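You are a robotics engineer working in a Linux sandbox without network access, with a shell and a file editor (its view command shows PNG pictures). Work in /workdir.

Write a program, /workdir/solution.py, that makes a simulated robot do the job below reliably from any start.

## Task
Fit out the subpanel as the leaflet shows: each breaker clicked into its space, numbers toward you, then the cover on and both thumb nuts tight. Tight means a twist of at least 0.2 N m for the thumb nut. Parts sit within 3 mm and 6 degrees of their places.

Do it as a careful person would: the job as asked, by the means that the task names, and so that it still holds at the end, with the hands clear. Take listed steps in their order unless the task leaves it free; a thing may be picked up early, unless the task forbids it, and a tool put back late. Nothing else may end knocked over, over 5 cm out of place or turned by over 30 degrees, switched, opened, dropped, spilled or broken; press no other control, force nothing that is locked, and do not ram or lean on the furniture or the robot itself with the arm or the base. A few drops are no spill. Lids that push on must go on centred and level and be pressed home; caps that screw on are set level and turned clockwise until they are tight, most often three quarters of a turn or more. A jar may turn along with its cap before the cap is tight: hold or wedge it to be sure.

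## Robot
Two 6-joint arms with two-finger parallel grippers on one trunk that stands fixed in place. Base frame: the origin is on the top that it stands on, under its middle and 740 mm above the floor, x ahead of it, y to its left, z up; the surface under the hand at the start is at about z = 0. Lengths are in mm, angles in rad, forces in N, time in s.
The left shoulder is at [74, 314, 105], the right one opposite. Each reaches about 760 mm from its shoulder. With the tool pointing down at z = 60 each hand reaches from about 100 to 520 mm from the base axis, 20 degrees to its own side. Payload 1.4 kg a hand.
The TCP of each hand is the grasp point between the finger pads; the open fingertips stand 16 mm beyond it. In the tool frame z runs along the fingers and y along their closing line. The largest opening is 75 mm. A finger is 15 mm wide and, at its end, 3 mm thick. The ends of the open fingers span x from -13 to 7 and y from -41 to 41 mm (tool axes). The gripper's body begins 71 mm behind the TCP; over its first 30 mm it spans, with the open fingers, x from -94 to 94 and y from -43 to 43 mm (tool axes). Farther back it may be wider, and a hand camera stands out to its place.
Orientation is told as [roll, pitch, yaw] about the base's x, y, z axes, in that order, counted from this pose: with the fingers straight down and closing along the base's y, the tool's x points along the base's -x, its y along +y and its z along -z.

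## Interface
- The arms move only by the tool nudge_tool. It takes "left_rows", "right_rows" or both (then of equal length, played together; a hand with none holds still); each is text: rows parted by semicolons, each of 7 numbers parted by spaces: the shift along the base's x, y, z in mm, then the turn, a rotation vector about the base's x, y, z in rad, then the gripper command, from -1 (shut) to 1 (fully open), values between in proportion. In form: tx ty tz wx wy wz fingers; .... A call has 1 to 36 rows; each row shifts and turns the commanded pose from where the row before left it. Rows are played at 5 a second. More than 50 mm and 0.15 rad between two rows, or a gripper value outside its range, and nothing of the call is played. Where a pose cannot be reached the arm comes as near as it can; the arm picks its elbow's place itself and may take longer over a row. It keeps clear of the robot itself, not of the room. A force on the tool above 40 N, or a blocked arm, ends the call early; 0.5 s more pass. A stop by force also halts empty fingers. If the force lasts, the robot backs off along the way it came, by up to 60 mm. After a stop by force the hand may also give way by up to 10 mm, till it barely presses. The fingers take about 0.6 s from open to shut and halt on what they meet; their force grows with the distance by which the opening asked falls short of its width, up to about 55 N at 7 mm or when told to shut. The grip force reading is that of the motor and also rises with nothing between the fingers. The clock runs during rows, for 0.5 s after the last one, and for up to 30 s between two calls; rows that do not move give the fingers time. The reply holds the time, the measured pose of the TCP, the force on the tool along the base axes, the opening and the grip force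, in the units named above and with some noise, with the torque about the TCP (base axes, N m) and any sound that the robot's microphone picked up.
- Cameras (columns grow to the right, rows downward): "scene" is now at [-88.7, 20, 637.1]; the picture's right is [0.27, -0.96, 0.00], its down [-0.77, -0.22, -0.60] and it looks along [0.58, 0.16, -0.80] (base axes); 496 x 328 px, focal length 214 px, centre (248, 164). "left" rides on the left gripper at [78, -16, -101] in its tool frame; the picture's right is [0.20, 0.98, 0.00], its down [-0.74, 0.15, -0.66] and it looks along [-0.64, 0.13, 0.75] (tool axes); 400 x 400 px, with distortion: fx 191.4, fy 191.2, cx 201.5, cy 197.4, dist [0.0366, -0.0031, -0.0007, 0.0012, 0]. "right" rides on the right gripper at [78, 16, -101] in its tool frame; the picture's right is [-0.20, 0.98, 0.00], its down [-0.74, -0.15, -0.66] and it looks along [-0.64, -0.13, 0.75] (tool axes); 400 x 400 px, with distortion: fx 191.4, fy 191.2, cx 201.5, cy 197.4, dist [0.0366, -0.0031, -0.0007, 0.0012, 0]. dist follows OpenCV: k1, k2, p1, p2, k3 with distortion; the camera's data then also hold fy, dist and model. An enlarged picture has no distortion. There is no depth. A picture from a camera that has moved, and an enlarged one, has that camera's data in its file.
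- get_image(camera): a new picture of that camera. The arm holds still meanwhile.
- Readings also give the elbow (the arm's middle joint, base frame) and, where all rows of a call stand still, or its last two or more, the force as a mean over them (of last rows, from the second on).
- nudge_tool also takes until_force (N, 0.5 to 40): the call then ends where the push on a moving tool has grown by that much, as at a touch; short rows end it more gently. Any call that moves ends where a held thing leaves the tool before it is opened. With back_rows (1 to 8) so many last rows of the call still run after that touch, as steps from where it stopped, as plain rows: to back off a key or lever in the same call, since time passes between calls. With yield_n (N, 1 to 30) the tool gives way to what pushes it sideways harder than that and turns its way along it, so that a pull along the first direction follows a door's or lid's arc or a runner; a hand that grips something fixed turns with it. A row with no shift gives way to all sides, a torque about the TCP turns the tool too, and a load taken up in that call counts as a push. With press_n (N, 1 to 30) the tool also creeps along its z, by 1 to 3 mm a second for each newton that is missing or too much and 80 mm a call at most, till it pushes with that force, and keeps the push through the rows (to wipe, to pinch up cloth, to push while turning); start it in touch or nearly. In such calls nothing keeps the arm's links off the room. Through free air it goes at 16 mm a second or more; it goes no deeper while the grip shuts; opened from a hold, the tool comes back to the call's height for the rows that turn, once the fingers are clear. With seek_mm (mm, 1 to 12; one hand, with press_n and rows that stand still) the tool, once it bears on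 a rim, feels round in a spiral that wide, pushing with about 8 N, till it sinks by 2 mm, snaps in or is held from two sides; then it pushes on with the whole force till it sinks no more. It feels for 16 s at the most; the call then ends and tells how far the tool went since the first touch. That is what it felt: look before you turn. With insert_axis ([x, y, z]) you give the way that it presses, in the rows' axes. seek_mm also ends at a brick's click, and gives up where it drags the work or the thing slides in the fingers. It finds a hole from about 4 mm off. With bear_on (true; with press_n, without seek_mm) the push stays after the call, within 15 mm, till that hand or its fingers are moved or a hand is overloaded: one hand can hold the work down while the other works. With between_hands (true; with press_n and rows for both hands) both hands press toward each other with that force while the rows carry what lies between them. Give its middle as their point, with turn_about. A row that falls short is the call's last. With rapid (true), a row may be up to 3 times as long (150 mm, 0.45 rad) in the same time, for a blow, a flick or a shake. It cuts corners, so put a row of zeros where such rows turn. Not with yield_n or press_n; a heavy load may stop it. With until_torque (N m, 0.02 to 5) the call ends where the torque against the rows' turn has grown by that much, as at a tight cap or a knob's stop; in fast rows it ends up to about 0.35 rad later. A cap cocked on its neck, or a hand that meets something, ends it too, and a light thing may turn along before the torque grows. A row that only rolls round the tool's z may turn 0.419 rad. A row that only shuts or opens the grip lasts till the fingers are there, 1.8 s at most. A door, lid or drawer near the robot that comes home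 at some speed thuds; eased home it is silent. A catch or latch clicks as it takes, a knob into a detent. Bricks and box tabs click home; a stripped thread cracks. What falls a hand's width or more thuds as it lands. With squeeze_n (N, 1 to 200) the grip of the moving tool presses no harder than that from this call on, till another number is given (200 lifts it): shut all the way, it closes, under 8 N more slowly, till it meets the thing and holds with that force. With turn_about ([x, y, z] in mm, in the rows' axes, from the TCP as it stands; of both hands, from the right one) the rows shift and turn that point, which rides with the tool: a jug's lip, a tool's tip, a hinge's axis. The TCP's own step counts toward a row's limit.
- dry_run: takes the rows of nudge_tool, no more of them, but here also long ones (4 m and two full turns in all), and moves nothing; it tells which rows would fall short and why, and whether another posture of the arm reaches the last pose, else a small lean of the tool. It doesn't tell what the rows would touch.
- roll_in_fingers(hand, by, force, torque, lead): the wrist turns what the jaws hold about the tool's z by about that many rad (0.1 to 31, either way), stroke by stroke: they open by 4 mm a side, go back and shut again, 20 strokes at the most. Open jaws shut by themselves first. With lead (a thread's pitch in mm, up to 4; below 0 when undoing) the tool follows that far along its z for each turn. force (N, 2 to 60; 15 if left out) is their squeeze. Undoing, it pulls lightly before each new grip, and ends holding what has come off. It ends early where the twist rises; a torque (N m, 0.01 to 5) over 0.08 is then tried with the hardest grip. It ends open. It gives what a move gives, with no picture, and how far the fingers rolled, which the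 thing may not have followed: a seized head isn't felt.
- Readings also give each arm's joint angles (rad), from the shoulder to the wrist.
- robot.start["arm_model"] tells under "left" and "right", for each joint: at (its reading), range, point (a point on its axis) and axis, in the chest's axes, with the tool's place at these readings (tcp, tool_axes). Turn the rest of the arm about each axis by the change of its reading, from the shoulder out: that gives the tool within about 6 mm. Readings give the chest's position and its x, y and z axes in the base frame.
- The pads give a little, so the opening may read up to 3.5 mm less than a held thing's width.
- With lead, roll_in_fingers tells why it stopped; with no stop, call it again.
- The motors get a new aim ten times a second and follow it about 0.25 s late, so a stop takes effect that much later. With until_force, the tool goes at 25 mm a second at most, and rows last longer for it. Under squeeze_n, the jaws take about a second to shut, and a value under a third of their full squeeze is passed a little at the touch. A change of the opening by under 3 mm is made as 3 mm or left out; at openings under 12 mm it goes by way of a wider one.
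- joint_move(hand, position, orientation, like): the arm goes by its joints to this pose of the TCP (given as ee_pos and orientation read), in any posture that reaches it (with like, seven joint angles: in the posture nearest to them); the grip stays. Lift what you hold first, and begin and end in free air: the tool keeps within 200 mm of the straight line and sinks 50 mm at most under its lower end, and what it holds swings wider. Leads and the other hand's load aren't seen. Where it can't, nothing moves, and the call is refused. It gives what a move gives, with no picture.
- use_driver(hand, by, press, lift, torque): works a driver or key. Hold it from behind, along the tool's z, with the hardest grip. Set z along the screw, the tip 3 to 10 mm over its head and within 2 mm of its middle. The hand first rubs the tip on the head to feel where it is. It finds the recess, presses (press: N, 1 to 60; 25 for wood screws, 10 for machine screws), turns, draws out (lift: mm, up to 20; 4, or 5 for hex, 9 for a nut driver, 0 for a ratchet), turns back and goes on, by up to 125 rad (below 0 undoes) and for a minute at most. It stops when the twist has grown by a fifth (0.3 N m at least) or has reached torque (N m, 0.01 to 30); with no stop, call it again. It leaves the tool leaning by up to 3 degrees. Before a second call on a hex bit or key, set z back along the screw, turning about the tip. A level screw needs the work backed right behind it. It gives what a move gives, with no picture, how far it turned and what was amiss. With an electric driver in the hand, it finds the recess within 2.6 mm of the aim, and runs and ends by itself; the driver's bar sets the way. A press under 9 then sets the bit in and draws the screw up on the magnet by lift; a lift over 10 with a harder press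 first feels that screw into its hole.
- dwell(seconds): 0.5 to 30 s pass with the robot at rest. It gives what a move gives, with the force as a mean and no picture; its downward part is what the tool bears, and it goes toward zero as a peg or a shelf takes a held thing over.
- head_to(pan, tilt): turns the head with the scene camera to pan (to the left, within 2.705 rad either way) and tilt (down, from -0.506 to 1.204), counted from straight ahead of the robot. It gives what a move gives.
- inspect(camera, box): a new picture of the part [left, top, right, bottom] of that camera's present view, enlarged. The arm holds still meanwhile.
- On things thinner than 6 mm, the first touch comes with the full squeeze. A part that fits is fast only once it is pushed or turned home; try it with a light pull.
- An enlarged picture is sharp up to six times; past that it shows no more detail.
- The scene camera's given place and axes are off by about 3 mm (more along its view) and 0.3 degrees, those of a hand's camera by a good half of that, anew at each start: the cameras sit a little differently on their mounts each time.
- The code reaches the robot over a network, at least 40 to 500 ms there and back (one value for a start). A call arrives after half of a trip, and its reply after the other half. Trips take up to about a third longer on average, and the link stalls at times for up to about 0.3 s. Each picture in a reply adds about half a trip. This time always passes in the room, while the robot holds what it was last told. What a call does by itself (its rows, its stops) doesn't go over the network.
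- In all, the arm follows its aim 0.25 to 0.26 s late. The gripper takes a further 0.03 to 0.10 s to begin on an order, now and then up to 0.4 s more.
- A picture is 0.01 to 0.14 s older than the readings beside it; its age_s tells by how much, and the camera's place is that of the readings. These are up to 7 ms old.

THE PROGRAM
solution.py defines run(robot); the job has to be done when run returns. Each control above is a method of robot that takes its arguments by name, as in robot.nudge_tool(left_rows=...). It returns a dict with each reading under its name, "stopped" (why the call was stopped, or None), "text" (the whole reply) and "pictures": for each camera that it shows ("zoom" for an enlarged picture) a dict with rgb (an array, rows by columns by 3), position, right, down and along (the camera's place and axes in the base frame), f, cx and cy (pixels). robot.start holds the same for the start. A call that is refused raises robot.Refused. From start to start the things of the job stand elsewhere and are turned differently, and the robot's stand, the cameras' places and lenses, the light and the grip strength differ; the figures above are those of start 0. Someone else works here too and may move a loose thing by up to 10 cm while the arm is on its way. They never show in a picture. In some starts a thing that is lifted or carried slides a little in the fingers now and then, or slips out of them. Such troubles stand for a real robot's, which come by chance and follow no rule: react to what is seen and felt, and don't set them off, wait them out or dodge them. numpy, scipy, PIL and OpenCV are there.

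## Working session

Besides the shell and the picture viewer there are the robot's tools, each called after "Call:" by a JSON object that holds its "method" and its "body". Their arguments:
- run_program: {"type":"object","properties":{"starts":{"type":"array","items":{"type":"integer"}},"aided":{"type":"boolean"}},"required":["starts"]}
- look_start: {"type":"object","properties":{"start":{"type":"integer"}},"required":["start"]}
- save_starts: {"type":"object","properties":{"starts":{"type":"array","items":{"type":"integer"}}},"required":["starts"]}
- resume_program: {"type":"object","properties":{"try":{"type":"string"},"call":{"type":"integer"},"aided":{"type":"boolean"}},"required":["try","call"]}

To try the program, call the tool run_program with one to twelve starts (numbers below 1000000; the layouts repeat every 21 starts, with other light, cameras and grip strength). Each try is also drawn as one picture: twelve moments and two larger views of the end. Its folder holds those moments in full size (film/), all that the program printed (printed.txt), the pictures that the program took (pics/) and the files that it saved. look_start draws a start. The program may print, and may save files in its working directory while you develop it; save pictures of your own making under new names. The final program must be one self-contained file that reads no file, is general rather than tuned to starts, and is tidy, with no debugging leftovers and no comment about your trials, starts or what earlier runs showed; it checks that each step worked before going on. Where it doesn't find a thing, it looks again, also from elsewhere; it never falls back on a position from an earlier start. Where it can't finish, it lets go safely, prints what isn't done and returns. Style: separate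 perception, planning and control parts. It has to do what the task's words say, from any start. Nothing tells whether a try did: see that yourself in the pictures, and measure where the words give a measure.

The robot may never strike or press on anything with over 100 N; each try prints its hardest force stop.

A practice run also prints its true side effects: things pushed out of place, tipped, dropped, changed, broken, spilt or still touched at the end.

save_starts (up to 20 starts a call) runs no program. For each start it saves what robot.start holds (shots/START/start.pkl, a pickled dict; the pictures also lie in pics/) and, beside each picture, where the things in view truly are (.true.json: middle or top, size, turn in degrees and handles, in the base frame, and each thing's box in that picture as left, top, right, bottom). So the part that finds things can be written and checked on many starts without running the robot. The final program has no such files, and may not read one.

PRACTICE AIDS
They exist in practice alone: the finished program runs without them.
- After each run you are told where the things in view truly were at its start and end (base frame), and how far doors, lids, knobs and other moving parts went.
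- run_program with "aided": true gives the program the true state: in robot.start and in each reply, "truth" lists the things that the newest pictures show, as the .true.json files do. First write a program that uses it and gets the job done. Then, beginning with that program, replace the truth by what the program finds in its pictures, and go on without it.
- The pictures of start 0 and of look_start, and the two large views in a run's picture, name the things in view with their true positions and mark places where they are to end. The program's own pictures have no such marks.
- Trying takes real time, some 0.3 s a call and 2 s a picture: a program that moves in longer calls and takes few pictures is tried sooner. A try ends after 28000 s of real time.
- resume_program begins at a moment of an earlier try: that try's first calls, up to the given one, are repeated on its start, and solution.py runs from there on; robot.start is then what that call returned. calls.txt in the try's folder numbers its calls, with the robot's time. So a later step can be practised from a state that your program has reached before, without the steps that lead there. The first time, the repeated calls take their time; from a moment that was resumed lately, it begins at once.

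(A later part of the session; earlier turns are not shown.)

```bash
cd /workdir; ls; ls runs | tail -20; wc -l src/*.py
```

```text
allm.pkl
ba.py
brk.py
build.sh
cal.py
dev.py
drop.py
e.py
edit.py
exp.py
exp0.py
final.py
final_039.py
kin0.py
m.png
mont.py
pics
pm.py
pp.pkl
probe_res.pkl
runs
shots
show.sh
sol_023.py
solution.py
src
src_023
src_028
src_033
src_037
src_038
src_039
start0
t1.py
t10.py
t11.py
t12.py
t13.py
t14.py
t15.py
t16.py
t17.py
t18.py
t19.py
t2.py
t20.py
t21.py
t22.py
t23.py
t24.py
t25.py
t26.py
t27.py
t28.py
t29.py
t3.py
t30.py
t31.py
t32.py
t33.py
t34.py
t4.py
t5.py
t5a.txt
t5b.txt
t6.py
t7.py
t8.py
t9.py
tidy1.py
tidy2.py
tidy3.py
039_start95
039_start96
040_start103
040_start106
040_start109
040_start111
040_start132
040_start85
040_start87
040_start88
040_start89
040_start90
041_start109
041_start130
041_start151
041_start25
041_start4
041_start46
041_start67
041_start88
   215 src/arm.py
    44 src/cam.py
    26 src/dbg.py
   220 src/eyes.py
   150 src/fallen.py
   188 src/find.py
   200 src/fit.py
    54 src/harness.py
    21 src/head.py
   627 src/job.py
   213 src/kin.py
   150 src/models.py
   554 src/plan.py
  2662 total
```

```bash
cd /workdir; for s in 109 130 67 151; do echo "#### $s"; sed -n '/=== the yellow/,$p' runs/041_start$s/log.txt | grep "^move\|sweep\|true\|grasp\|gap\|Trouble" | cut -c1-220 | head -40; done
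```

```text
#### 109
move blue B0.9 [444. 450.   0.] 
   true [([422.0, 204.0, 62.0], -126.0, 0), ([648.0, 431.0, 36.0], -124.0, 0)] seen [652.8 427.   35.4] -124
   true [([792.0, 513.0, 36.0], -132.0, 0)] seen [794.3 512.9  35.9] -132
sweep yellow [772.1 567.7  41.8] [ 86.6  45.4 -20.9] [775.3 529.9  41.8] [0.  0.  0.4] 0.3
   true [([798.0, 501.0, 36.0], -127.0, 0)] seen [800.6 499.4  37.1] -127
move blue B0.9 [444. 450.   0.] 
   true [([422.0, 204.0, 62.0], -126.0, 0), ([648.0, 431.0, 36.0], -124.0, 0)] seen [652.8 426.5  34.9] -124
move blue B0.9 [444. 450.   0.] !
grasp blue [ 0.8  0.4 -1.4] [6.2 3.6 1.2]
move yellow B1.2r0.90 [  0.  -31.   38.3] [360. 534.   0.] !
   true [([798.0, 501.0, 36.0], -127.0, 0)] seen [801.1 497.8  37.4] -127
move yellow B1.2s0.15r-0.90 [ 0.  31.  38.3] [360. 534.   0.] 
grasp yellow [-0.1 -0.  -1. ] [-12.1  -4.5  -0.1]
gap 0.0
Trouble with the yellow breaker: the grip missed.
move yellow B1.2s0.30r-0.90 [ 0.  31.  38.3] [360. 534.   0.] 
   true [([813.0, 510.0, 36.0], -141.0, 0)] seen [815.  503.9  39. ] 58
Trouble with the yellow breaker: the yellow is out of reach.
   true [([813.0, 510.0, 36.0], -141.0, 0)] seen [820.8 511.3  36.9] -140
move blue A0.2 [360. 534.   0.] !
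   true [([422.0, 204.0, 62.0], -126.0, 0), ([444.0, 450.0, 36.0], -129.0, 0)] seen [447.1 449.   35.3] -129
move blue A0.2 [360. 534.   0.] !
grasp blue [ 0.2  0.5 -0.6] [6.1 3.5 1.5]
   true [([813.0, 510.0, 36.0], -141.0, 0)] seen [815.1 509.6  35.9] -141
sweep yellow [786.9 561.1  41.7] [ 87.1  44.4 -20.9] [788.4 524.6  41.7] [0.  0.  0.4] 0.03
   true [([816.0, 497.0, 36.0], -136.0, 0)] seen [819.4 497.1  39.3] -136
   true [([816.0, 497.0, 36.0], -136.0, 0)] seen [818.4 497.2  37.9] -136
sweep yellow [791.1 549.4  43.8] [ 87.9  42.9 -20.9] [791.6 508.3  43.8] [0.  0.  2.4] 0.03
   true [([820.0, 482.0, 36.0], -126.0, 0)] seen [823.  480.5  38.9] -126
Trouble with the yellow breaker: the yellow is out of reach.
   true [([820.0, 482.0, 36.0], -126.0, 0)] seen [827.3 482.2  34.4] -126
Trouble with the yellow breaker: the yellow is out of reach.
   true [([820.0, 482.0, 36.0], -126.0, 0)] seen [827.9 482.5  36.1] -126
Trouble with the yellow breaker: the yellow is out of reach.
#### 130
move blue B1.0 [444. 450.   0.] 
   true [([422.0, 204.0, 62.0], -126.0, 0), ([648.0, 431.0, 36.0], -124.0, 0)] seen [644.4 427.6  35. ] -124
   true [([792.0, 513.0, 36.0], -132.0, 0)] seen [787.8 510.8  35.9] -132
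sweep yellow [765.6 565.6  37.2] [ 86.   45.  -23.8] [774.  525.3  37.2] [0.  0.  0.4] 0.3
   true [([799.0, 496.0, 36.0], -125.0, 0)] seen [795.7 494.6  37.6] -125
move blue B0.9 [444. 450.   0.] 
   true [([422.0, 204.0, 62.0], -126.0, 0), ([648.0, 431.0, 36.0], -124.0, 0)] seen [646.2 427.7  35.3] -124
move blue B0.9 [444. 450.   0.] !
grasp blue [-0.1  0.3 -1.2] [8.9 4.1 1. ]
move yellow B1.2r0.90 [  0.  -31.   38.3] [360. 534.   0.] !
   true [([799.0, 496.0, 36.0], -125.0, 0)] seen [796.8 490.5  38.2] -126
move yellow B1.2s0.15r-0.90 [ 0.  31.  38.3] [360. 534.   0.] 
grasp yellow [-0.3 -0.2 -2.2] [-12.9  -3.5   0.8]
gap 0.0
Trouble with the yellow breaker: the grip missed.
move yellow B1.2r-0.90 [ 0.  31.  38.3] [360. 534.   0.] !
   true [([814.0, 499.0, 36.0], -145.0, 0)] seen [798.3 488.1  39.5] 56
Trouble with the yellow breaker: the yellow is no longer where it was.
   true [([814.0, 499.0, 36.0], -145.0, 0)] seen [814.4 497.6  34.1] -144
move blue A0.2 [360. 534.   0.] 
   true [([422.0, 204.0, 62.0], -126.0, 0), ([449.0, 452.0, 36.0], -127.0, 0)] seen [446.  451.3  35. ] -127
move blue A0.2 [360. 534.   0.] 
grasp blue [1.2 0.4 1.1] [1.4 0.5 1.9]
   true [([814.0, 499.0, 36.0], -145.0, 0)] seen [810.  496.6  35.9] -144
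sweep yellow [776.  543.4  37.3] [ 82.5  51.3 -23.8] [782.8 496.4  37.3] [0.  0.  0.4] 0.3
   true [([828.0, 478.0, 36.0], -148.0, 0)] seen [824.6 475.5  38. ] -147
Trouble with the yellow breaker: the yellow is out of reach.
   true [([828.0, 478.0, 36.0], -148.0, 0)] seen [825.5 476.6  32.7] -147
Trouble with the yellow breaker: the yellow is out of reach.
   true [([828.0, 478.0, 36.0], -148.0, 0)] seen [828.9 477.1  34.6] -147
Trouble with the yellow breaker: the yellow is out of reach.
#### 67
   true [([792.0, 513.0, 36.0], -132.0, 0)] seen [789.5 511.5  37.7] -133
sweep yellow [752.4 557.4  34.8] [ 76.2  50.2 -40.8] [757.7 525.7  34.8] [0.  0.  2.2] 0.3
   true [([799.0, 499.0, 36.0], -128.0, 0)] seen [796.  498.4  38.4] -129
move blue A0.9 [360. 534.   0.] 
   true [([422.0, 204.0, 62.0], -126.0, 0), ([648.0, 431.0, 36.0], -124.0, 0)] seen [644.8 432.9  35.7] -123
move blue A0.9 [360. 534.   0.] 
grasp blue [-1.7 -0.2 -2.4] [-9.7 -1.8 -2.3]
   true [([799.0, 499.0, 36.0], -128.0, 0)] seen [795.2 497.3  33.7] -129
sweep yellow [770.7 550.6  39.6] [ 87.5  43.6 -20.9] [772.2 518.6  39.6] [ 0.   0.  -1.8] 0.3
   true [([802.0, 491.0, 36.0], -121.0, 0)] seen [796.6 493.7  35.9] -121
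move yellow B1.2s0.15r0.90 [  0.  -31.   38.3] [472. 422.   0.] 
   true [([802.0, 491.0, 36.0], -121.0, 0)] seen [798.7 489.6  36.4] -121
move yellow B1.2r-0.90 [ 0.  31.  38.3] [472. 450.   0.] !
grasp yellow [ 0.2  0.  -1.8] [-12.1  -5.1   1.6]
gap 0.0
Trouble with the yellow breaker: the grip missed.
move yellow B1.2s0.30r-0.90 [ 0.  24.  38.3] [472. 450.   0.] !
   true [([816.0, 497.0, 12.0], 22.0, 90)] seen [796.6 493.2  34.6] 57
Trouble with the yellow breaker: the yellow is no longer where it was.
   true [([816.0, 497.0, 12.0], 22.0, 90)] seen [818.2 498.8  12.2] 82
Trouble with the yellow breaker: the yellow is out of reach.
   true [([816.0, 497.0, 12.0], 22.0, 90)] seen [819.6 498.4  13.9] 50
Trouble with the yellow breaker: the yellow is out of reach.
   true [([816.0, 497.0, 12.0], 22.0, 90)] seen [818.7 498.7  14.4] 60
Trouble with the yellow breaker: the yellow is out of reach.
#### 151
move blue B0.9 [444. 450.   0.] 
   true [([422.0, 204.0, 62.0], -127.0, 0), ([648.0, 431.0, 36.0], -124.0, 0)] seen [647.4 428.7  33.4] -124
   true [([792.0, 513.0, 36.0], -132.0, 0)] seen [790.8 514.2  37.5] -132
sweep yellow [765.7 567.5  43.4] [ 86.5  45.6 -20.9] [768.9 534.4  43.4] [0. 0. 2.] 0.3
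   true [([797.0, 502.0, 36.0], -128.0, 0)] seen [796.9 501.7  37.1] -128
move blue B0.9 [360. 534.   0.] 
   true [([422.0, 204.0, 62.0], -127.0, 0), ([648.0, 431.0, 36.0], -124.0, 0)] seen [647.9 428.6  34.9] -124
move blue B0.9 [360. 534.   0.] 
grasp blue [ 5.4  2.1 10.1] [5.8 3.3 0.6]
   true [([797.0, 502.0, 36.0], -128.0, 0)] seen [798.2 501.8  37.5] -129
sweep yellow [770.9 553.6  43.4] [ 87.3  44.  -20.9] [772.5 521.7  43.4] [0. 0. 2.] 0.3
   true [([801.0, 493.0, 36.0], -123.0, 0)] seen [800.4 494.1  37.6] -122
move yellow B1.2r0.90 [  0.  -31.   38.3] [472. 422.   0.] !
   true [([801.0, 493.0, 36.0], -123.0, 0)] seen [800.5 491.   36.4] -122
move yellow B1.2r0.90 [  0.  -31.   38.3] [472. 422.   0.] !
grasp yellow [1.2 0.4 1.7] [-11.8  -3.5   0.9]
gap 0.0
Trouble with the yellow breaker: the grip missed.
move yellow B1.2s0.30r0.90 [ -0.  -24.   38.3] [472. 422.   0.] !
   true [([865.0, 495.0, 12.0], 27.0, 90)] seen [801.6 496.1  33. ] -120
Trouble with the yellow breaker: the yellow is no longer where it was.
   true [([865.0, 495.0, 12.0], 27.0, 90)] seen [869.3 497.3  11.2] -89
Trouble with the yellow breaker: the yellow is out of reach.
   true [([865.0, 495.0, 12.0], 27.0, 90)] seen [868.1 501.4  12. ] 153
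Trouble with the yellow breaker: the yellow is out of reach.
   true [([865.0, 495.0, 12.0], 27.0, 90)] seen [868.5 499.9  11.2] -123
Trouble with the yellow breaker: the yellow is out of reach.
```

```bash
cd /workdir; for s in 4 25 46 88; do echo "#### $s"; sed -n '/=== the yellow/,$p' runs/041_start$s/log.txt | grep "^move\|sweep\|true\|grasp\|gap\|Trouble" | cut -c1-220 | head -40; done
```

```text
#### 4
   true [([792.0, 513.0, 36.0], -132.0, 0)] seen [791.7 518.2  33.9] -132
sweep yellow [761.3 568.6  33.4] [ 83.7  44.6 -31.5] [763.6 541.3  33.4] [ 0.   0.  -1.6] 0.3
   true [([798.0, 501.0, 36.0], -129.0, 0)] seen [798.3 510.4  38.3] -128
move blue B0.8 [416. 478.   0.] !
   true [([422.0, 204.0, 62.0], -127.0, 0), ([648.0, 431.0, 36.0], -124.0, 0)] seen [649.5 437.   34.1] -124
move blue B0.9 [416. 478.   0.] !
grasp blue [2.4 0.9 4.8] [8.9 4.4 0.2]
move yellow B1.2r0.90 [  0.  -31.   38.3] [472. 534.   0.] !
   true [([798.0, 501.0, 36.0], -129.0, 0)] seen [798.5 506.9  37.7] -129
   true [([798.0, 501.0, 36.0], -129.0, 0)] seen [796.2 509.3  34. ] 52
move yellow B1.2s0.15r0.90 [  0.  -31.   38.3] [472. 534.   0.] 
   true [([798.0, 501.0, 36.0], -129.0, 0)] seen [796.7 506.5  34.5] -129
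move yellow B1.2s0.15r-0.90 [ 0.  31.  38.3] [472. 534.   0.] 
grasp yellow [1.6 1.2 3.2] [-12.3  -4.2   0.6]
   true in hand [([806.0, 509.0, 55.0], -122.0, 52)] seen [806.  517.8  60.1] 57 53
   true in hand [([467.0, 525.0, 54.0], -128.0, 7)] seen [466.6 533.9  53.6] 51 1
move yellow A0.2 None 
   true [([471.0, 525.0, 36.0], -128.0, 0)] seen [473.5 536.2  35. ] 52
move yellow A0.2 None 
grasp yellow [2.1 1.3 1.8] [0.2 0.5 2.4]
#### 25
   true [([792.0, 513.0, 36.0], -132.0, 0)] seen [786.5 511.4  37.7] -132
sweep yellow [761.6 564.8  39. ] [ 86.   45.1 -23.8] [770.  524.5  39. ] [0.  0.  2.2] 0.3
   true [([801.0, 492.0, 36.0], -125.0, 0)] seen [795.8 493.7  39.6] -125
move blue B0.9 [444. 450.   0.] !
   true [([422.0, 204.0, 62.0], -126.0, 0), ([648.0, 431.0, 36.0], -124.0, 0)] seen [643.6 429.   34.7] -125
move blue B0.9 [444. 450.   0.] !
grasp blue [2.9 1.2 4.9] [8.3 4.3 0.2]
move yellow B1.2r0.90 [  0.  -31.   38.3] [360. 534.   0.] !
   true [([801.0, 492.0, 36.0], -125.0, 0)] seen [796.  494.2  39.1] -124
move yellow B1.2r-0.90 [ 0.  31.  38.3] [360. 534.   0.] !
grasp yellow [2.8 1.1 7.3] [-11.6  -4.8   0.6]
   true in hand [([809.0, 501.0, 58.0], -126.0, 47)] seen [802.8 500.2  62.7] 54 48
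   true in hand [([361.0, 532.0, 47.0], -35.0, 3)] seen [353.3 534.1  50.1] 148 1
move yellow A0.2 None 
   true [([370.0, 535.0, 36.0], -38.0, 0)] seen [365.2 535.3  36.1] 142
move yellow A0.2 None 
   true [([370.0, 535.0, 36.0], -38.0, 0)] seen [361.8 536.6  35.9] -38
move yellow A0.2 None 
grasp yellow [ 0.6  0.4 -0.7] [0.  0.4 2.3]
#### 46
move blue B0.9 [444. 450.   0.] 
   true [([422.0, 204.0, 62.0], -126.0, 0), ([648.0, 431.0, 36.0], -124.0, 0)] seen [644.6 429.6  34.3] -124
move blue B0.9 [360. 534.   0.] 
grasp blue [2.7 1.1 6.1] [7.3 5.3 0.7]
   true [([792.0, 513.0, 36.0], -132.0, 0)] seen [784.6 514.2  34. ] -132
sweep yellow [762.2 568.2  39.8] [ 90.5  37.  -20.9] [760.7 531.7  39.8] [ 0.   0.  -1.5] 0.3
   true [([799.0, 494.0, 36.0], -120.0, 0)] seen [792.4 495.8  36.5] -120
move yellow B1.2r0.90 [  0.  -31.   38.3] [472. 422.   0.] 
   true [([799.0, 494.0, 36.0], -120.0, 0)] seen [793.  492.9  35. ] -120
move yellow B1.2r0.90 [  0.  -31.   38.3] [472. 422.   0.] 
grasp yellow [ 0.1  0.4 -0.9] [-11.3  -3.2   1. ]
   true in hand [([806.0, 501.0, 55.0], -124.0, 37)] seen [800.  501.3  60.5] -124 38
   true in hand [([469.0, 416.0, 52.0], -120.0, 3)] seen [464.2 418.2  51.5] -115 1
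move yellow A0.2 None 
   true [([479.0, 419.0, 36.0], -125.0, 0)] seen [476.2 420.8  33.8] -125
move yellow A0.2 None 
grasp yellow [-0.4  0.1 -2.2] [6.8 2.3 1.6]
#### 88
move blue A0.9 [360. 534.   0.] 
   true [([422.0, 204.0, 62.0], -127.0, 0), ([648.0, 431.0, 36.0], -124.0, 0)] seen [646.7 434.8  37.2] -124
move blue A0.9 [360. 534.   0.] 
grasp blue [-0.1  0.  -1.1] [11.  -0.6  2.2]
   true [([792.0, 513.0, 36.0], -132.0, 0)] seen [791.6 517.5  39.5] -132
sweep yellow [763.5 569.2  45.4] [ 86.3  45.9 -20.9] [765.4 528.2  45.4] [0. 0. 4.] 0.3
   true [([798.0, 499.0, 36.0], -125.0, 0)] seen [796.7 504.3  38. ] -125
move yellow B1.2r0.90 [  0.  -31.   38.3] [472. 422.   0.] !
   true [([798.0, 499.0, 36.0], -125.0, 0)] seen [797.3 499.8  37.4] -126
move yellow B1.2r0.90 [  0.  -31.   38.3] [472. 422.   0.] !
grasp yellow [-0.7 -0.2 -1.5] [-12.5  -4.6   0.9]
   true in hand [([809.0, 507.0, 68.0], -125.0, 51)] seen [797.2 500.8  86.5] -123 52
   true in hand [([475.0, 420.0, 39.0], -121.0, 6)] seen [473.  420.8  60.7] -120 1
move yellow A0.2 None 
   true [([484.0, 419.0, 36.0], -123.0, 0)] seen [482.6 420.2  34.4] -123
move yellow A0.2 None 
grasp yellow [ 0.4  0.1 -4.9] [6.4 2.4 3.8]
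```

```bash
cd /workdir; cat src/plan.py
```

```text
# Places on the fingers in the tool frame: their tip's corners, the pads' middle, and the end of their straight edge.
FINGERTIP = np.array([(-7, 0, 17.5), (5, 0, 17.5), (7, 0, 5), (-13, 0, 5)])
PAD = np.array([-1.0, 0.0, 10.0])
FENCE_GAP, FENCE = 32.0, np.array([7.0, 0.0, 16.0])
# How a sweep may turn out: by how much the edge ends short, its friction, and the spread of the thing's weight.
SWEEP_ODDS = [(0, 0.4, 1.0), (0, 0.15, 1.3), (0, 0.8, 1.3), (6, 0.8, 0.8), (6, 0.15, 0.8)]
# About how far the arm's parts go for a radian of each joint, and the outer sides of the fully open fingers.
LEVERS = np.array([400, 450, 350, 240, 200, 120])
WIDEST = np.array([(-5.5, y, z, 1) for y in (-36, 36) for z in (-17, -35, -55, -75)])


def load_balls(kind):
    """Balls (x, y, z, radius) that stand for a carried thing, in its own frame."""
    if kind == "cover":
        return np.array([(x, y, 1.5, 1.5) for x in np.linspace(-135, 135, 12) for y in np.linspace(-95, 95, 9)])
    if kind == "nut":
        return np.array([(x, y, 5, 5) for x in (-7, 7) for y in (-7, 7)])
    w = 19 if kind == "green" else 6
    return np.array([(x, y, z, 6) for x in (-w, 0, w) for y in (-33, -11, 11, 33) for z in (6, 23, 40)])


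def hand_balls(gap, camera):
    """Balls (x, y, z, radius) that cover the gripper and its camera, in the tool frame."""
    finger = [(3, 2, 14, 2.5), (-5, 2, 14, 2.5), (4, 3, 5, 3.5), (-10, 3, 5, 4), (2, 4, -8, 5), (-17, 5, -8, 6),
              (0, 7, -24, 8), (-26, 8, -24, 9), (-3, 10, -42, 11), (-25, 10, -42, 11), (-46, 10, -42, 11)]
    finger += [(x, 13, -62, 14) for x in (-6, -31, -56, -81)]
    balls = [(x, s * (gap / 2 + y), z, r) for x, y, z, r in finger for s in (-1, 1)]
    balls += [(x, y, -87, 18) for x in (-77, -44, -11) for y in (-27, 0, 27)]
    balls += [(-44, 0, z, 33) for z in (-115, -145)]
    balls += [(*(camera + [6, 0, -8]), 17.5)] + [(x, camera[1] * x / 84, x / 5 - 128, 7) for x in (5, 25, 45, 62)]
    return np.array(balls, float)


class Grip:
    """A way to take a thing. T: the tool's pose in the thing's frame; held: the same once the pads have squared it.
    The fingertips reach down to the floor at a place of a frame in the thing. They may be off square to its faces,
    skewed round the frame's z and rolled round its y. With steady grips it may be fitted."""

    def __init__(self, turn, lean, floor, width, at=(0.0, 0.0), skew=0.0, cost=0.0, steady=False, frame=np.eye(4), roll=0.0):
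        R = rot(UP * turn) @ rot([0, lean, 0]) @ np.diag([1.0, -1.0, -1.0])
        pad = np.array([*at, floor - ((FINGERTIP - PAD) @ R[2]).min()])
        self.held = frame @ pose(R, pad - R @ PAD)
        self.T = frame @ pose(rot(UP * skew) @ rot([0, roll, 0]), pad) @ pose(R, -R @ PAD)
        self.width, self.opening = width, min(width + 22 + max(70 * abs(skew), 16 * abs(roll)), FULL_GAP)
        self.skew, self.roll = skew, roll
        self.cost, self.steady = cost + abs(lean - 0.14) + abs(skew) + abs(roll), steady

    def is_like(self, other, angle):
        return np.vdot(self.T[:3, :3], other.T[:3, :3]) > 1 + 2 * np.cos(angle)


def grips_for(kind):
    """A breaker is held off its middle, so that the fingers stay clear of its neighbour in the panel."""
    steep, leaning = np.arange(-0.12, 0.4, 0.1), np.r_[np.arange(0.48, 1.0, 0.1), np.arange(1.04, 1.3, 0.05)]
    inward = [-0.25, -0.4, -0.55]
    if kind == "cover":
        grips = [Grip(turn, lean, 4.0, 53, steady=lean < 0.4) for turn in (0, np.pi) for lean in [*steep, *leaning[:3]]]
    elif kind == "nut":
        grips = [Grip(turn, lean, 4.0, 25, steady=True) for turn in TURNS for lean in steep]
        grips += [Grip(turn, lean, 4.0, 25, cost=0.3)
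                  for turn in np.arange(48) * np.pi / 24 for lean in [*steep[::2], *leaning[:5], *inward]]
    else:
        grips = [Grip(turn, lean, SHOULDER_Z + 1.2, 44, (3, 0), steady=True) for turn in (0, np.pi) for lean in steep]
        grips += [Grip(turn, lean, SHOULDER_Z + 0.8, 44, skew=skew, cost=0.25 + 2 * abs(skew))
                  for turn in (0, np.pi) for lean in [*steep, *leaning, *inward] for skew in (0, -0.2, 0.2, -0.35, 0.35)]
        grips += [Grip(turn, lean, floor, 49.4 if kind == "green" else 24, (0, y), skew, 0.15 + abs(y) / 100)
                  for turn in (np.pi / 2, -np.pi / 2) for lean in [*steep, *leaning, *inward]
                  for skew in (0, -0.25, 0.25, -0.5, 0.5, -0.7, 0.7)
                  for y, floor in ((0, 40), (0, 49), (12, 47), (-12, 47), (25, 30), (-25, 30))]
    return sorted(grips, key=lambda grip: grip.cost)


def end_grips():
    """Grips on the near end of a far breaker. The hand is rolled, so that it can lean out farther above the table."""
    grips = [Grip(side * np.pi / 2, lean, floor, 24, (0, side * y), skew, abs(skew) + y / 20 + floor / 50, roll=roll)
             for side in (1, -1) for lean in np.arange(0.93, 1.3, 0.07) for y in (24, 28, 31) for floor in (22, 26, 29)
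             for skew in (0, -0.15, 0.15, -0.3, 0.3) for roll in (-0.45, 0.45, -0.6, 0.6, -0.75, 0.75, -0.9, 0.9)]
    return sorted(grips, key=lambda grip: grip.cost)


def loose_grips_for(kind):
    """Grips from all round each pair of parallel faces, for a thing that has toppled or leans on something."""
    across, upward = rot(UP * np.pi / 2), rot([np.pi / 2, 0, 0])
    if kind == "cover":
        faces = [(np.eye(3), (x, 0, 12), 53, abs(x) / 100) for x in (0, -40, 40)]
    elif kind == "nut":
        faces = [(rot(UP * turn), (0, 0, z), 25, 0) for turn in TURNS[:6] for z in (3.5, 8.5, 12)]
        faces += [(upward, (0, 0, 8), 16, 0.5)]
    else:
        xs, width = ((0, -14, 14), 49.4) if kind == "green" else ((0, -4, 4), 24)
        faces = [(np.eye(3), (x, 0, z), 44, (z - 55) / 40) for x in xs for z in (56, 59, 62)]
        faces += [(across, (0, y, z), width, 0) for y, z in ((0, 30), (0, 46), (0, 14), (22, 14), (-22, 14), (22, 32), (-22, 32))]
        faces += [(upward, (x, y, SHOULDER_Z / 2), SHOULDER_Z, 0.3) for x in xs for y in (-34, 34)]
    return [Grip(turn, 0, -7.5, width, cost=cost, frame=pose(R @ rot([0, angle, 0]), pad))
            for R, pad, width, cost in faces for angle in np.arange(-15, 17) * np.pi / 16 for turn in (0, np.pi)]


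def pinches(T):
    """Grips on a nut that take no heed of its tilt, which the closing fingers will change."""
    frame = inv(T) @ pose(None, [*apply(T, MIDDLES["nut"])[:2], apply(T, CORNERS["nut"])[:, 2].min()])
    return [Grip(turn, lean, 3.0, 22, cost=1.0, frame=frame)
            for lean in (0.15, -0.1, 0.4, -0.35, 0.6) for turn in np.arange(24) * np.pi / 12]


def backing(tool):
    """The way by which the open fingers come away from a thing: upward, but square to their closing line."""
    return unit(UP - tool[2, 1] * tool[:3, 1])


def backed(tool, distance):
    return pose(None, distance * backing(tool)) @ tool


def handy(tool):
    """Whether a tool pose points down enough, with its fingers closing level enough, to be worth trying."""
    return tool[2, 2] < -0.4 and abs(tool[2, 1]) < 0.8


def length(path):
    """About how far the arm's parts travel through these link angles."""
    return np.linalg.norm(np.diff(path, axis=0) * LEVERS, axis=1).sum()


def nudge(middle, point, shift, gyration, normal=None, friction=None):
    """How a thing moves over the table when a finger shifts one point of it a little.
    A finger that only bears on it, along a normal, slides on it where the friction doesn't suffice."""
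    swing = np.cross(UP, point - middle) / gyration
    yields = np.eye(3) + np.outer(swing, swing)
    force = np.linalg.solve(yields, shift)
    if normal is not None:
        along = np.cross(UP, normal)
        force = normal + np.clip(force @ along / max(force @ normal, 1e-9), -friction, friction) * along
        force *= (shift @ normal) / (normal @ yields @ force)
    turn = swing @ force / gyration
    R = np.array([[np.cos(turn), -np.sin(turn), 0], [np.sin(turn), np.cos(turn), 0], [0, 0, 1]])
    return pose(R, middle + force - R @ middle)


def dragged(T, point, way, length):
    """The poses, one each 10 mm, that the cover passes when this point of it is drawn along a way (a unit vector)."""
    poses = [T]
    while len(poses) <= length / 10:
        poses.append(nudge(poses[-1][:3, 3], apply(poses[-1], point), 10 * way, 125.0) @ poses[-1])
    return np.array(poses)


def footprint(kind, T):
    """Points all round a thing's outline on the table."""
    corners = apply(T, CORNERS[kind]) * [1, 1, 0]
    ring = corners[ConvexHull(corners[:, :2]).vertices]
    return np.linspace(ring, np.roll(ring, 1, 0), 20).reshape(-1, 3)


def sweeping(tool, side, inward, bend):
    """Tool poses, one each 5 mm, that carry the fingers' straight edge along an arc of this curvature."""
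    tip, way = apply(tool, FENCE), rot(UP * side * inward) @ tool[:3, 0]
    step = pose(None, tip + 5 * way) @ flat_pose(0, 0, 5 * side * bend) @ pose(None, -tip)
    return np.array([np.linalg.matrix_power(step, n) @ tool for n in range(45)])


def swept(kind, T, tools, short, friction, spread):
    """The poses that a thing passes when the fingers' straight edge sweeps it along through these tool poses, up to
    where the fingertips would glance off. The edge ends so much short of its plan; the thing's weight lies so far spread."""
    rim, tips = apply(inv(T), footprint(kind, T)), tools[:, :3] @ np.r_[FENCE, 1]
    gyration, poses = spread * np.linalg.norm(rim.std(0)), [T]
    for tool, tip, way in zip(tools[1:], tips[1:], unit(np.diff(tips, axis=0))):
        points, front, ahead = apply(poses[-1], rim), tool[:3, 0], unit(tool[:3, 2] * [1, 1, 0])
        past, depth = (points - tip) @ ahead + short, (tip - points) @ front
        first = np.argmax(np.where(past < 0, depth, -99))
        if depth[first] > 0 and (depth - 0.5 * past.clip(0)).max() > depth[first] + 1:
            break
        shift = np.clip(depth[first], 0, 8) * way / (way @ front)
        poses.append(nudge(apply(poses[-1], MIDDLES[kind]), points[first], shift, gyration, front, friction) @ poses[-1])
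    return poses


GRIPS = {kind: grips_for(kind) for kind in PARTS}
LOOSE_GRIPS = {kind: loose_grips_for(kind) for kind in PARTS}
END_GRIPS = end_grips()
TWISTING = [Grip(0, lean, 5.0, 25) for lean in (0.24, 0.34, 0.12, 0.44, 0.0)]


class Planner:
    """Grips, free spots and free ways for one arm among the things on the table."""

    def __init__(self, arm, idle, things):
        self.arm, self.idle, self.things, self.table = arm, idle, things, None
        p = arm.kin.points
        wrist = apply(arm.kin.tool, arm.kin.wrist)
        self.arm_balls = [(2, np.array([(*(p[2] + (p[3] - p[2]) * s), 38) for s in (0.2, 0.4, 0.6, 0.8, 1)])),
                          (3, np.array([(*wrist, 42), (*(wrist + (p[4] - wrist) * 1.4), 36)]))]
        self.end_grips = [grip for grip in END_GRIPS
                          if self.clears_table(grip.T, grip) and self.own_room("red", np.eye(4), grip) > 0]
        self.note_robot()

    def note_robot(self):
        """Take note of the robot's own parts that stand still, as the idle arm is now."""
        arm, idle = self.arm, self.idle
        ends = [*idle.kin.chain(idle.q)[0][1:4], *apply(idle.pose(), [idle.kin.wrist, (-20, 0, -50)])]
        berth = [capsule(a, b, radius) for a, b, radius in zip(ends, ends[1:], (65, 84, 84, 125))]
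        self.fixed = [(MAST + berth, np.eye(4))] + [(FOOT + [capsule(0 * UP, 105 * UP, radius)], pose(None, each.kin.base))
                                                    for each, radius in ((arm, 72), (idle, 64))]
        self.idle_shoulder = apply(idle.kin.links(idle.q)[0], idle.kin.points[1] + [(20, y, 0) for y in (-15, 15)])

    def obstacles(self, ignore=()):
        robot = [(solids, pose(None, self.arm.errors[6:9]) @ T) for solids, T in self.fixed]
        return Obstacles(robot + [(HULLS[thing.kind], thing.T) for thing in self.things if thing not in ignore])

    def clearance(self, path, gap, obstacles, load=None, tips=True, table=True):
        """For each set of link angles, the least distance from the arm, hand and load to anything."""
        arm, q = self.arm, np.atleast_2d(path)
        links, tool = pose(None, arm.errors[6:9]) @ arm.kin.links(q + arm.errors[:6]), arm.pose(q)
        hand = hand_balls(gap, arm.camera[:3, 3])
        groups = [(tool, hand if tips else hand[hand[:, 2] < -15])] + [(links[:, j], b) for j, b in self.arm_balls]
        if load is not None:
            groups.append((tool @ load[1], load_balls(load[0])))
        centres = [b[:, :3] @ T[:, :3, :3].transpose(0, 2, 1) + T[:, None, :3, 3] for T, b in groups]
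        shoulder, elbow = (links[:, None, 1, :3] @ np.r_[point, 1] for point in arm.kin.points[1:3])
        along = ((centres[0] - shoulder) * (elbow - shoulder)).sum(-1, keepdims=True) / arm.kin.upper ** 2
        upper_arm = np.linalg.norm(centres[0] - shoulder - along.clip(0, 1) * (elbow - shoulder), axis=-1) - 42
        centres, radii = np.concatenate(centres, 1), np.concatenate([b[:, 3] for _, b in groups])
        apart = np.minimum(obstacles.apart(centres), centres[..., 2] if table else np.inf)
        widest = arm.kin.forward(q)[:, :3] @ WIDEST.T
        other_arm = np.linalg.norm(widest[..., None] - self.idle_shoulder.T[:, None], axis=1) - 55
        return np.min([(apart - radii).min(1), (upper_arm - groups[0][1][:, 3]).min(1), other_arm.min((1, 2))], 0)

    def reach(self, T, most=1.3):
        """Link angles for the tool pose, leaning outward as little as its reach demands."""
        out = unit((T[:3, 3] - self.arm.kin.base) * [1, 1, 0])
        for lean in np.arange(0, most + 0.01, 0.04):
            q, margin = self.arm.solve(pose(rot(np.cross(out, UP) * lean) @ T[:3, :3], T[:3, 3]))
            if margin > 0.04:
                return q
        return None

    def above(self, T, height):
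        """The tool pose from which to come down to T: higher by so much, and drawn in or leant as its reach demands."""
        out = unit((T[:3, 3] - self.arm.kin.base) * [1, 1, 0])
        for lean, back in ((0, 0), (0, 0.3), (0.1, 0), (0.2, 0), (0.1, 0.5), (0.3, 0.3)):
            raised = pose(rot(np.cross(out, UP) * lean) @ T[:3, :3], T[:3, 3] + height * (backing(T) - back * out))
            if self.arm.solve(raised)[1] > 0.04:
                return raised
        return None

    def allows(self, tool, gap, obstacles, rise=15.0, room=6.0):
        """Whether the hand can be at this pose, and come away from there."""
        path = []
        for up in np.linspace(0, rise, 2 + (rise > 30)):
            q, margin = self.arm.solve(backed(tool, up))
            if margin < 0.05:
                return False
            path.append(q)
        if self.clearance(path, gap, obstacles, tips=False).min() < room or self.clearance(path, gap, obstacles).min() < 0:
            return False
        hover = self.above(tool, 55)
        return hover is not None and self.clearance(self.arm.solve(hover)[0], gap, obstacles)[0] > 3

    def own_room(self, kind, T, grip):
< truncated lines 259-325 >
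...(thing.T) else RELEASES[kind] + [lying(kind, thing.T[:3, :3])]:
            rest = released(kind, release)
            level_holds = list(islice(((grip, held) for grip, held in holds if self.is_level(release @ held, grip)), 6))
            following = grips if upright(rest) else self.righting_grips(kind, rest) if level_holds else []
            for T in self.spots(thing, goal_yaw, release)[:700] if level_holds and following else ():
                grip = next((g for g, held in level_holds if self.allows(T @ held, g.opening, obstacles, room=8)), None)
                if grip and suits(T) and next(self.takes(kind, released(kind, T), following, obstacles, 14), None):
                    return grip, T
        return None

    def clears_table(self, tool, grip):
        balls = hand_balls(grip.opening, self.arm.camera[:3, 3])
        return (apply(tool, balls[:, :3])[:, 2] - balls[:, 3] > np.where(balls[:, 2] < -15, 8, 0)).all()

    def is_level(self, tool, grip):
        """Whether the fingers open about level in this pose, and the hand stays above the table."""
        return abs(tool[2, 1]) <= 0.2 and tool[2, 2] <= -0.25 and self.clears_table(tool, grip)

    def righting_grips(self, kind, rest):
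        """Grips on a thing that has toppled with which the hand can tip it well toward upright."""
        steepest = -np.cos(np.arccos(rest[2, 2]) - 0.55)
        grips = (grip for grip in LOOSE_GRIPS[kind] if grip.T[2, 2] < steepest and (rest @ grip.T)[2, 2] < -0.6
                 and self.is_level(rest @ grip.T, grip) and self.own_room(kind, rest, grip) > 1)
        return list(islice(grips, 12))

    def goal_grips(self, thing, goal):
        """The grips with which a thing can be set at its goal."""
        obstacles = self.obstacles([thing])
        goals = [goal @ flat_pose(0, 0, turn) for turn in (TURNS if thing.kind == "nut" else [0])]
        return [grip for grip in GRIPS[thing.kind]
                if grip.steady and any(self.allows(T @ grip.T, grip.opening, obstacles, 25, 3) for T in goals)]

    def stroke(self, nut, seat, held, gap):
        """The longest clockwise turn that the tool can give a nut round its seat: the nut's poses along it."""
        obstacles, runs = self.obstacles([nut]), [[]]
        poses = [seat @ flat_pose(0, 0, turn) for turn in np.arange(0, 2 * np.pi, 0.1)]
        for T, (q, margin) in sorted(((T, self.arm.solve(T @ held)) for T in poses), key=lambda step: self.arm.roll(step[1][0])):
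            if margin > 0.04 and abs(q[5]) < 1.8 and self.clearance(q, gap, obstacles, tips=False)[0] > 5:
                runs[-1].append(T)
            else:
                runs.append([])
        return max(runs, key=len)

    def staging(self, thing, goal_grips, goal_yaw, suits=lambda T: True, among=None):
        """A grip and a spot that bring a thing a step nearer to being taken with one of the goal grips."""
        grips = list(islice(self.picks(thing, self.obstacles([thing]), among), 6 if upright(thing.T) else None))
        following = goal_grips if upright(thing.T) else GRIPS[thing.kind][:60]
        return self.spot_for(thing, [(grip, grip.held) for grip in grips], following, goal_yaw, suits)

    def next_move(self, thing, goal):
        """What to take next, with which grip, and where to put it down on the way (None: carry it to its goal)."""
        grips = self.goal_grips(thing, goal)
        direct = grips and upright(thing.T) and next(self.picks(thing, self.obstacles([thing]), grips), None)
        if direct:
            return thing, direct, None
        for among in [None, self.end_grips] if self.offers_end(thing) else [None]:
            staged = self.staging(thing, grips, yaw_of(goal), among=among)
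            if staged:
                return thing, *staged
            for grip in islice(self.picks(thing, self.obstacles(self.loose()), among), 3):
                tool = thing.T @ grip.T
                move = self.making_room(thing, [tool, self.above(tool, 55)], grip.opening, yaw_of(goal))
                if move:
                    return move
        return None

    def offers_end(self, thing):
        """Whether a thing is a single breaker that stands far out on the table."""
        far = np.linalg.norm(thing.T[:3, 3] - self.arm.kin.base) > 660
        return far and thing.kind in PAINT and thing.kind != "green" and upright(thing.T) and not thing.propped

    def loose(self):
        return [thing for thing in self.things if thing.kind in PARTS and not thing.fitted]

    def making_room(self, thing, tools, gap, goal_yaw):
        """A move that takes one of a thing's loose neighbours well out of the way of these tool poses."""
        path = [self.arm.solve(T)[0] for T in tools]

        def room(kind, T):
            return self.clearance(path, gap, Obstacles([(HULLS[kind], T)]), table=False).min()

        for other in sorted(self.loose(), key=lambda other: room(other.kind, other.T)):
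            if other is not thing and room(other.kind, other.T) < 8:
                steady = [grip for grip in GRIPS[other.kind] if grip.steady]
                staged = self.staging(other, steady, goal_yaw, lambda T: room(other.kind, T) > 30)
                if staged:
                    return other, *staged
        return None

    def fingertip_poses(self, point):
        """Tool poses, steepest first, that put the shut fingers' tip on a point."""
        out = point - self.arm.kin.base
        for lean in np.arange(0.1, 1.15, 0.1):
            for roll in (0, 0.8, -0.8, 1.2, -1.2, 1.5, -1.5, 1.8, -1.8):
                R = rot(UP * np.arctan2(out[1], out[0])) @ rot([0, -lean, 0]) @ TOOL_DOWN @ rot(UP * roll)
                yield pose(R, point - R @ FINGERTIP[(FINGERTIP @ R[2]).argmin()])

    def way_left(self, obstacles):
        """For each point of the table, how far the cover's middle has to go from there round the obstacles to be handy."""
        xy = GRID[::4, ::4]
        free = (obstacles.apart(np.dstack([xy, np.full(xy.shape[:2], 2)])) > 85) & (self.on_table(xy) > 70)
        left = np.where(free & (np.linalg.norm(xy - self.arm.kin.base[:2], axis=2) < 450), 0, 1e4)
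        steps = 4 * CELL * np.hypot(*np.mgrid[-2:3, -2:3])
        for _ in range(40):
            left = np.minimum(left, grey_erosion(left, structure=-steps) + np.where(free, 0, 150))
        return RegularGridInterpolator((xy[:, 0, 0], xy[0, :, 1]), left, bounds_error=False, fill_value=1e4)

    def drag_for(self, cover):
        """A tool pose with its fingertips in the cover's slot, and the shift that best draws the cover within reach."""
        obstacles, base = self.obstacles([cover]), self.arm.kin.base
        own, balls = Obstacles([(SOLIDS["cover"], cover.T)]), hand_balls(0, self.arm.camera[:3, 3])
        least = balls[:, 3] + np.where(balls[:, 2] < -50, 8, -4)
        rim = np.array([(x, y, 2) for x, y, _, _ in load_balls("cover") if abs(x) > 134 or abs(y) > 94])
        at_first = obstacles.apart(apply(cover.T, rim)).min()
        wrists = np.array([apply(Grip(turn, 0.3, 4.0, 53).T, self.arm.kin.wrist) for turn in (0, np.pi)])
        way_left, options = self.way_left(obstacles), []
        for x in (-70, -50, -25, 0, 25, 50, 70):
            tools = [T for y in (0, -9, 9) for T in self.fingertip_poses(apply(cover.T, [x, y, 3.5]))
                     if (own.apart(apply(T, balls[:, :3])) > least).all() and self.allows(T, 0, obstacles, room=10)]
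            tools = sorted(tools, key=lambda T: T[2, 2])[:8]
            for angle in np.arange(36) * np.pi / 18 if tools else ():
                way = np.array([np.cos(angle), np.sin(angle), 0])
                paths = np.array([dragged(cover.T, (x + slide, 0, 0), way, 220) for slide in np.sign(x) * np.array([5, 25])])
                room = obstacles.apart(rim @ paths[..., :3, :3].swapaxes(-1, -2) + paths[..., None, :3, 3]).min((0, 2))
                fine = (room >= np.minimum(16, at_first - 1 + np.arange(len(room)))) & (self.on_table(paths[0, :, :2, 3]) > 80)
                for n in range(4, len(room) if fine.all() else fine.argmin(), 2):
                    far = np.linalg.norm((apply(paths[0, n], wrists) - base)[:, :2], axis=1).min()
                    far = 0.5 * max(far, 400) + way_left(paths[0, n, :2, 3])[0]
                    options.append((far - 0.7 * min(room[n], 60) + 0.5 * n + 150 * tools[0][2, 2], tools, way * (10 * n + 10)))
        for _, tools, shift in sorted(options, key=lambda option: option[0]):
            for T in tools:
                if all(self.allows(pose(None, shift * s) @ T, 0, obstacles, room=10) for s in (1, 0.75, 0.5, 0.25)):
                    return T, shift
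        return None

    def fences(self, thing, side, hook):
        """Tool poses, the farthest first, that lay the fingers' straight edge beside a thing, turned toward it by hook."""
        middle = apply(thing.T, MIDDLES[thing.kind]) * [1, 1, 0]
        out = middle - self.arm.kin.base
        heading = rot(UP * (np.arctan2(out[1], out[0]) + side * hook))
        rim = (footprint(thing.kind, thing.T) - middle) @ heading
        for past in np.arange(rim[:, 0].max() + 12, 8, -3):
            for lean, low in ((1.15, 6), (1.25, 10), (1.33, 13), (1.36, 18))[:1 if thing.kind == "nut" else None]:
                R = heading @ rot([0, -lean, 0]) @ TOOL_DOWN @ rot(UP * side * np.pi / 2)
                tip = middle + heading @ [past, side * ((side * rim[:, 1]).min() - 12), low + FENCE_GAP / 2 + 4]
                yield pose(R, tip - R @ FENCE)

    def remoteness(self, thing, poses, points):
        """How hard a thing is to reach in each of these poses, in which its outline has these points."""
        if self.offers_end(thing):
            wrists = np.array([apply(grip.T, self.arm.kin.wrist) for grip in self.end_grips[::7] if abs(grip.skew) < 0.2])
            wrists = wrists @ poses[..., :3, :3].swapaxes(-1, -2) + poses[..., None, :3, 3]
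            return np.linalg.norm(wrists - self.arm.kin.base, axis=-1).min(-1)
        radii = np.linalg.norm(points - self.arm.kin.base, axis=-1)
        return (radii.mean(-1) + radii.min(-1)) / 2

    def sweep_for(self, thing, ignore=()):
        """The tool poses that best sweep a far thing nearer, and its pose after that. None: nothing is gained."""
        obstacles, kind, base, best = self.obstacles([thing, *ignore]), thing.kind, self.arm.kin.base, (0.0, None)
        if apply(thing.T, CORNERS[kind])[:, 2].min() > 6 or np.linalg.norm(thing.T[:3, 3] - base) < 480:
            return None
        rim = apply(inv(thing.T), footprint(kind, thing.T)[::3] + 2 * UP)
        for side, hook in product((-1, 1), np.arange(-0.3, 0.7, 0.1)):
            tool = next((T for T in self.fences(thing, side, hook) if self.allows(T, FENCE_GAP, obstacles)), None)
            for inward, bend in product((-0.1, 0.05, 0.2, 0.35), (0.0015, 0.003, 0.005)) if tool is not None else ():
                tools = sweeping(tool, side, inward, bend)
                path, margins = zip(*(self.arm.solve(T) for T in tools))
                fine = (np.array(margins) > 0.03) & (self.clearance(path, FENCE_GAP, obstacles, tips=False) > 5)
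                tools = tools[:np.argmin([*fine, False])]
                paths = [swept(kind, thing.T, tools, *odds) for odds in SWEEP_ODDS] if len(tools) else [[thing.T]]
                paths = np.array([path[:min(map(len, paths))] for path in paths])
                points = rim @ paths[..., :3, :3].swapaxes(-1, -2) + paths[..., None, :3, 3]
                room = np.minimum(obstacles.apart(points), self.on_table(points[..., :2]) - 10).min((0, 2))
                far = self.remoteness(thing, paths, points).max(0)
                fine = (np.minimum.accumulate(room) > min(15, room[0] - 1)) & (far < far[0] - 5)
                worth = fine * (far[0] - far.clip(470)) * (1 + room.clip(0, 60) / 60)
                if worth.max() > best[0]:
                    best = worth.max(), (tools[:worth.argmax() + 1], paths[0, worth.argmax()])
        return best[1]

    def room_to_sweep(self, thing, goal):
        """A move that takes a loose neighbour out of the way, if the thing could then be swept nearer."""
        plan = self.sweep_for(thing, [other for other in self.loose() if other.kind != "cover"])
        return plan and self.making_room(thing, [self.above(plan[0][0], 55), *plan[0][::4]], FENCE_GAP, yaw_of(goal))

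    def route(self, start, goal, gap, load=None, ignore=()):
        """Link angles to pass through from start to goal: a roomy way, unless a tight one is much shorter."""
        obstacles = self.obstacles(ignore)
        tight = self.way(start, goal, gap, load, obstacles, 10.0)
        if tight is None or length([start, *tight]) < 150:
            return tight
        roomy = self.way(start, goal, gap, load, obstacles, 22.0)
        return roomy if roomy and length([start, *roomy]) < length([start, *tight]) + 250 else tight

    def way(self, start, goal, gap, load, obstacles, room):
        """Link angles to pass through from start to goal, keeping room round the arm. None: no way found."""
        ends, limits = np.array([start, goal]), self.arm.kin.limits
        at_ends = self.clearance(ends, gap, obstacles, load)

        def free(a, b):
            path = np.linspace(a, b, int(length([a, b]) / 14) + 2)
            away = np.linalg.norm((path[:, None] - ends) * LEVERS, axis=2)
            needed = np.minimum(room, (at_ends - 1 + 0.12 * away).min(1))
            return (self.clearance(path, gap, obstacles, load) >= needed).all()

        def lifted(q):
            T = self.arm.pose(q)
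            inward = unit((self.arm.kin.base - T[:3, 3]) * [1, 1, 0])
            found = [self.reach(pose(None, UP * up + inward * back) @ T)
                     for back in (0, 70, 140) for up in (40, 90, 150, 220)]
            return [q] + [v for v in found if v is not None and free(q, v)]

        if free(start, goal):
            return [goal]
        firsts, lasts = lifted(start), lifted(goal)
        for a, b in sorted(((a, b) for a in firsts for b in lasts), key=lambda v: length([start, *v, goal])):
            if free(a, b):
                return [v for v in (a, b) if v is not start and v is not goal] + [goal]
        random, ways = np.random.default_rng(0), []
        for width in np.linspace(0.3, 1.3, 180):
            aside = random.normal([0, -0.3, 0, 0, 0, 0], [0.15, 0.4, 0.4, 0.4, 0.3, 0.3])
            via = np.clip(start + (goal - start) * random.uniform() + width * aside, limits[:, 0] + 0.1, limits[:, 1] - 0.1)
            if self.arm.solve(self.arm.pose(via))[1] > 0.05:
                a = next((v for v in firsts if free(v, via)), None)
                b = None if a is None else next((v for v in lasts if free(via, v)), None)
                if b is not None:
                    ways.append([v for v in (a, via, b) if v is not start and v is not goal] + [goal])
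            if len(ways) > 3:
                break
        return min(ways, key=lambda way: length([start] + way), default=None)
```

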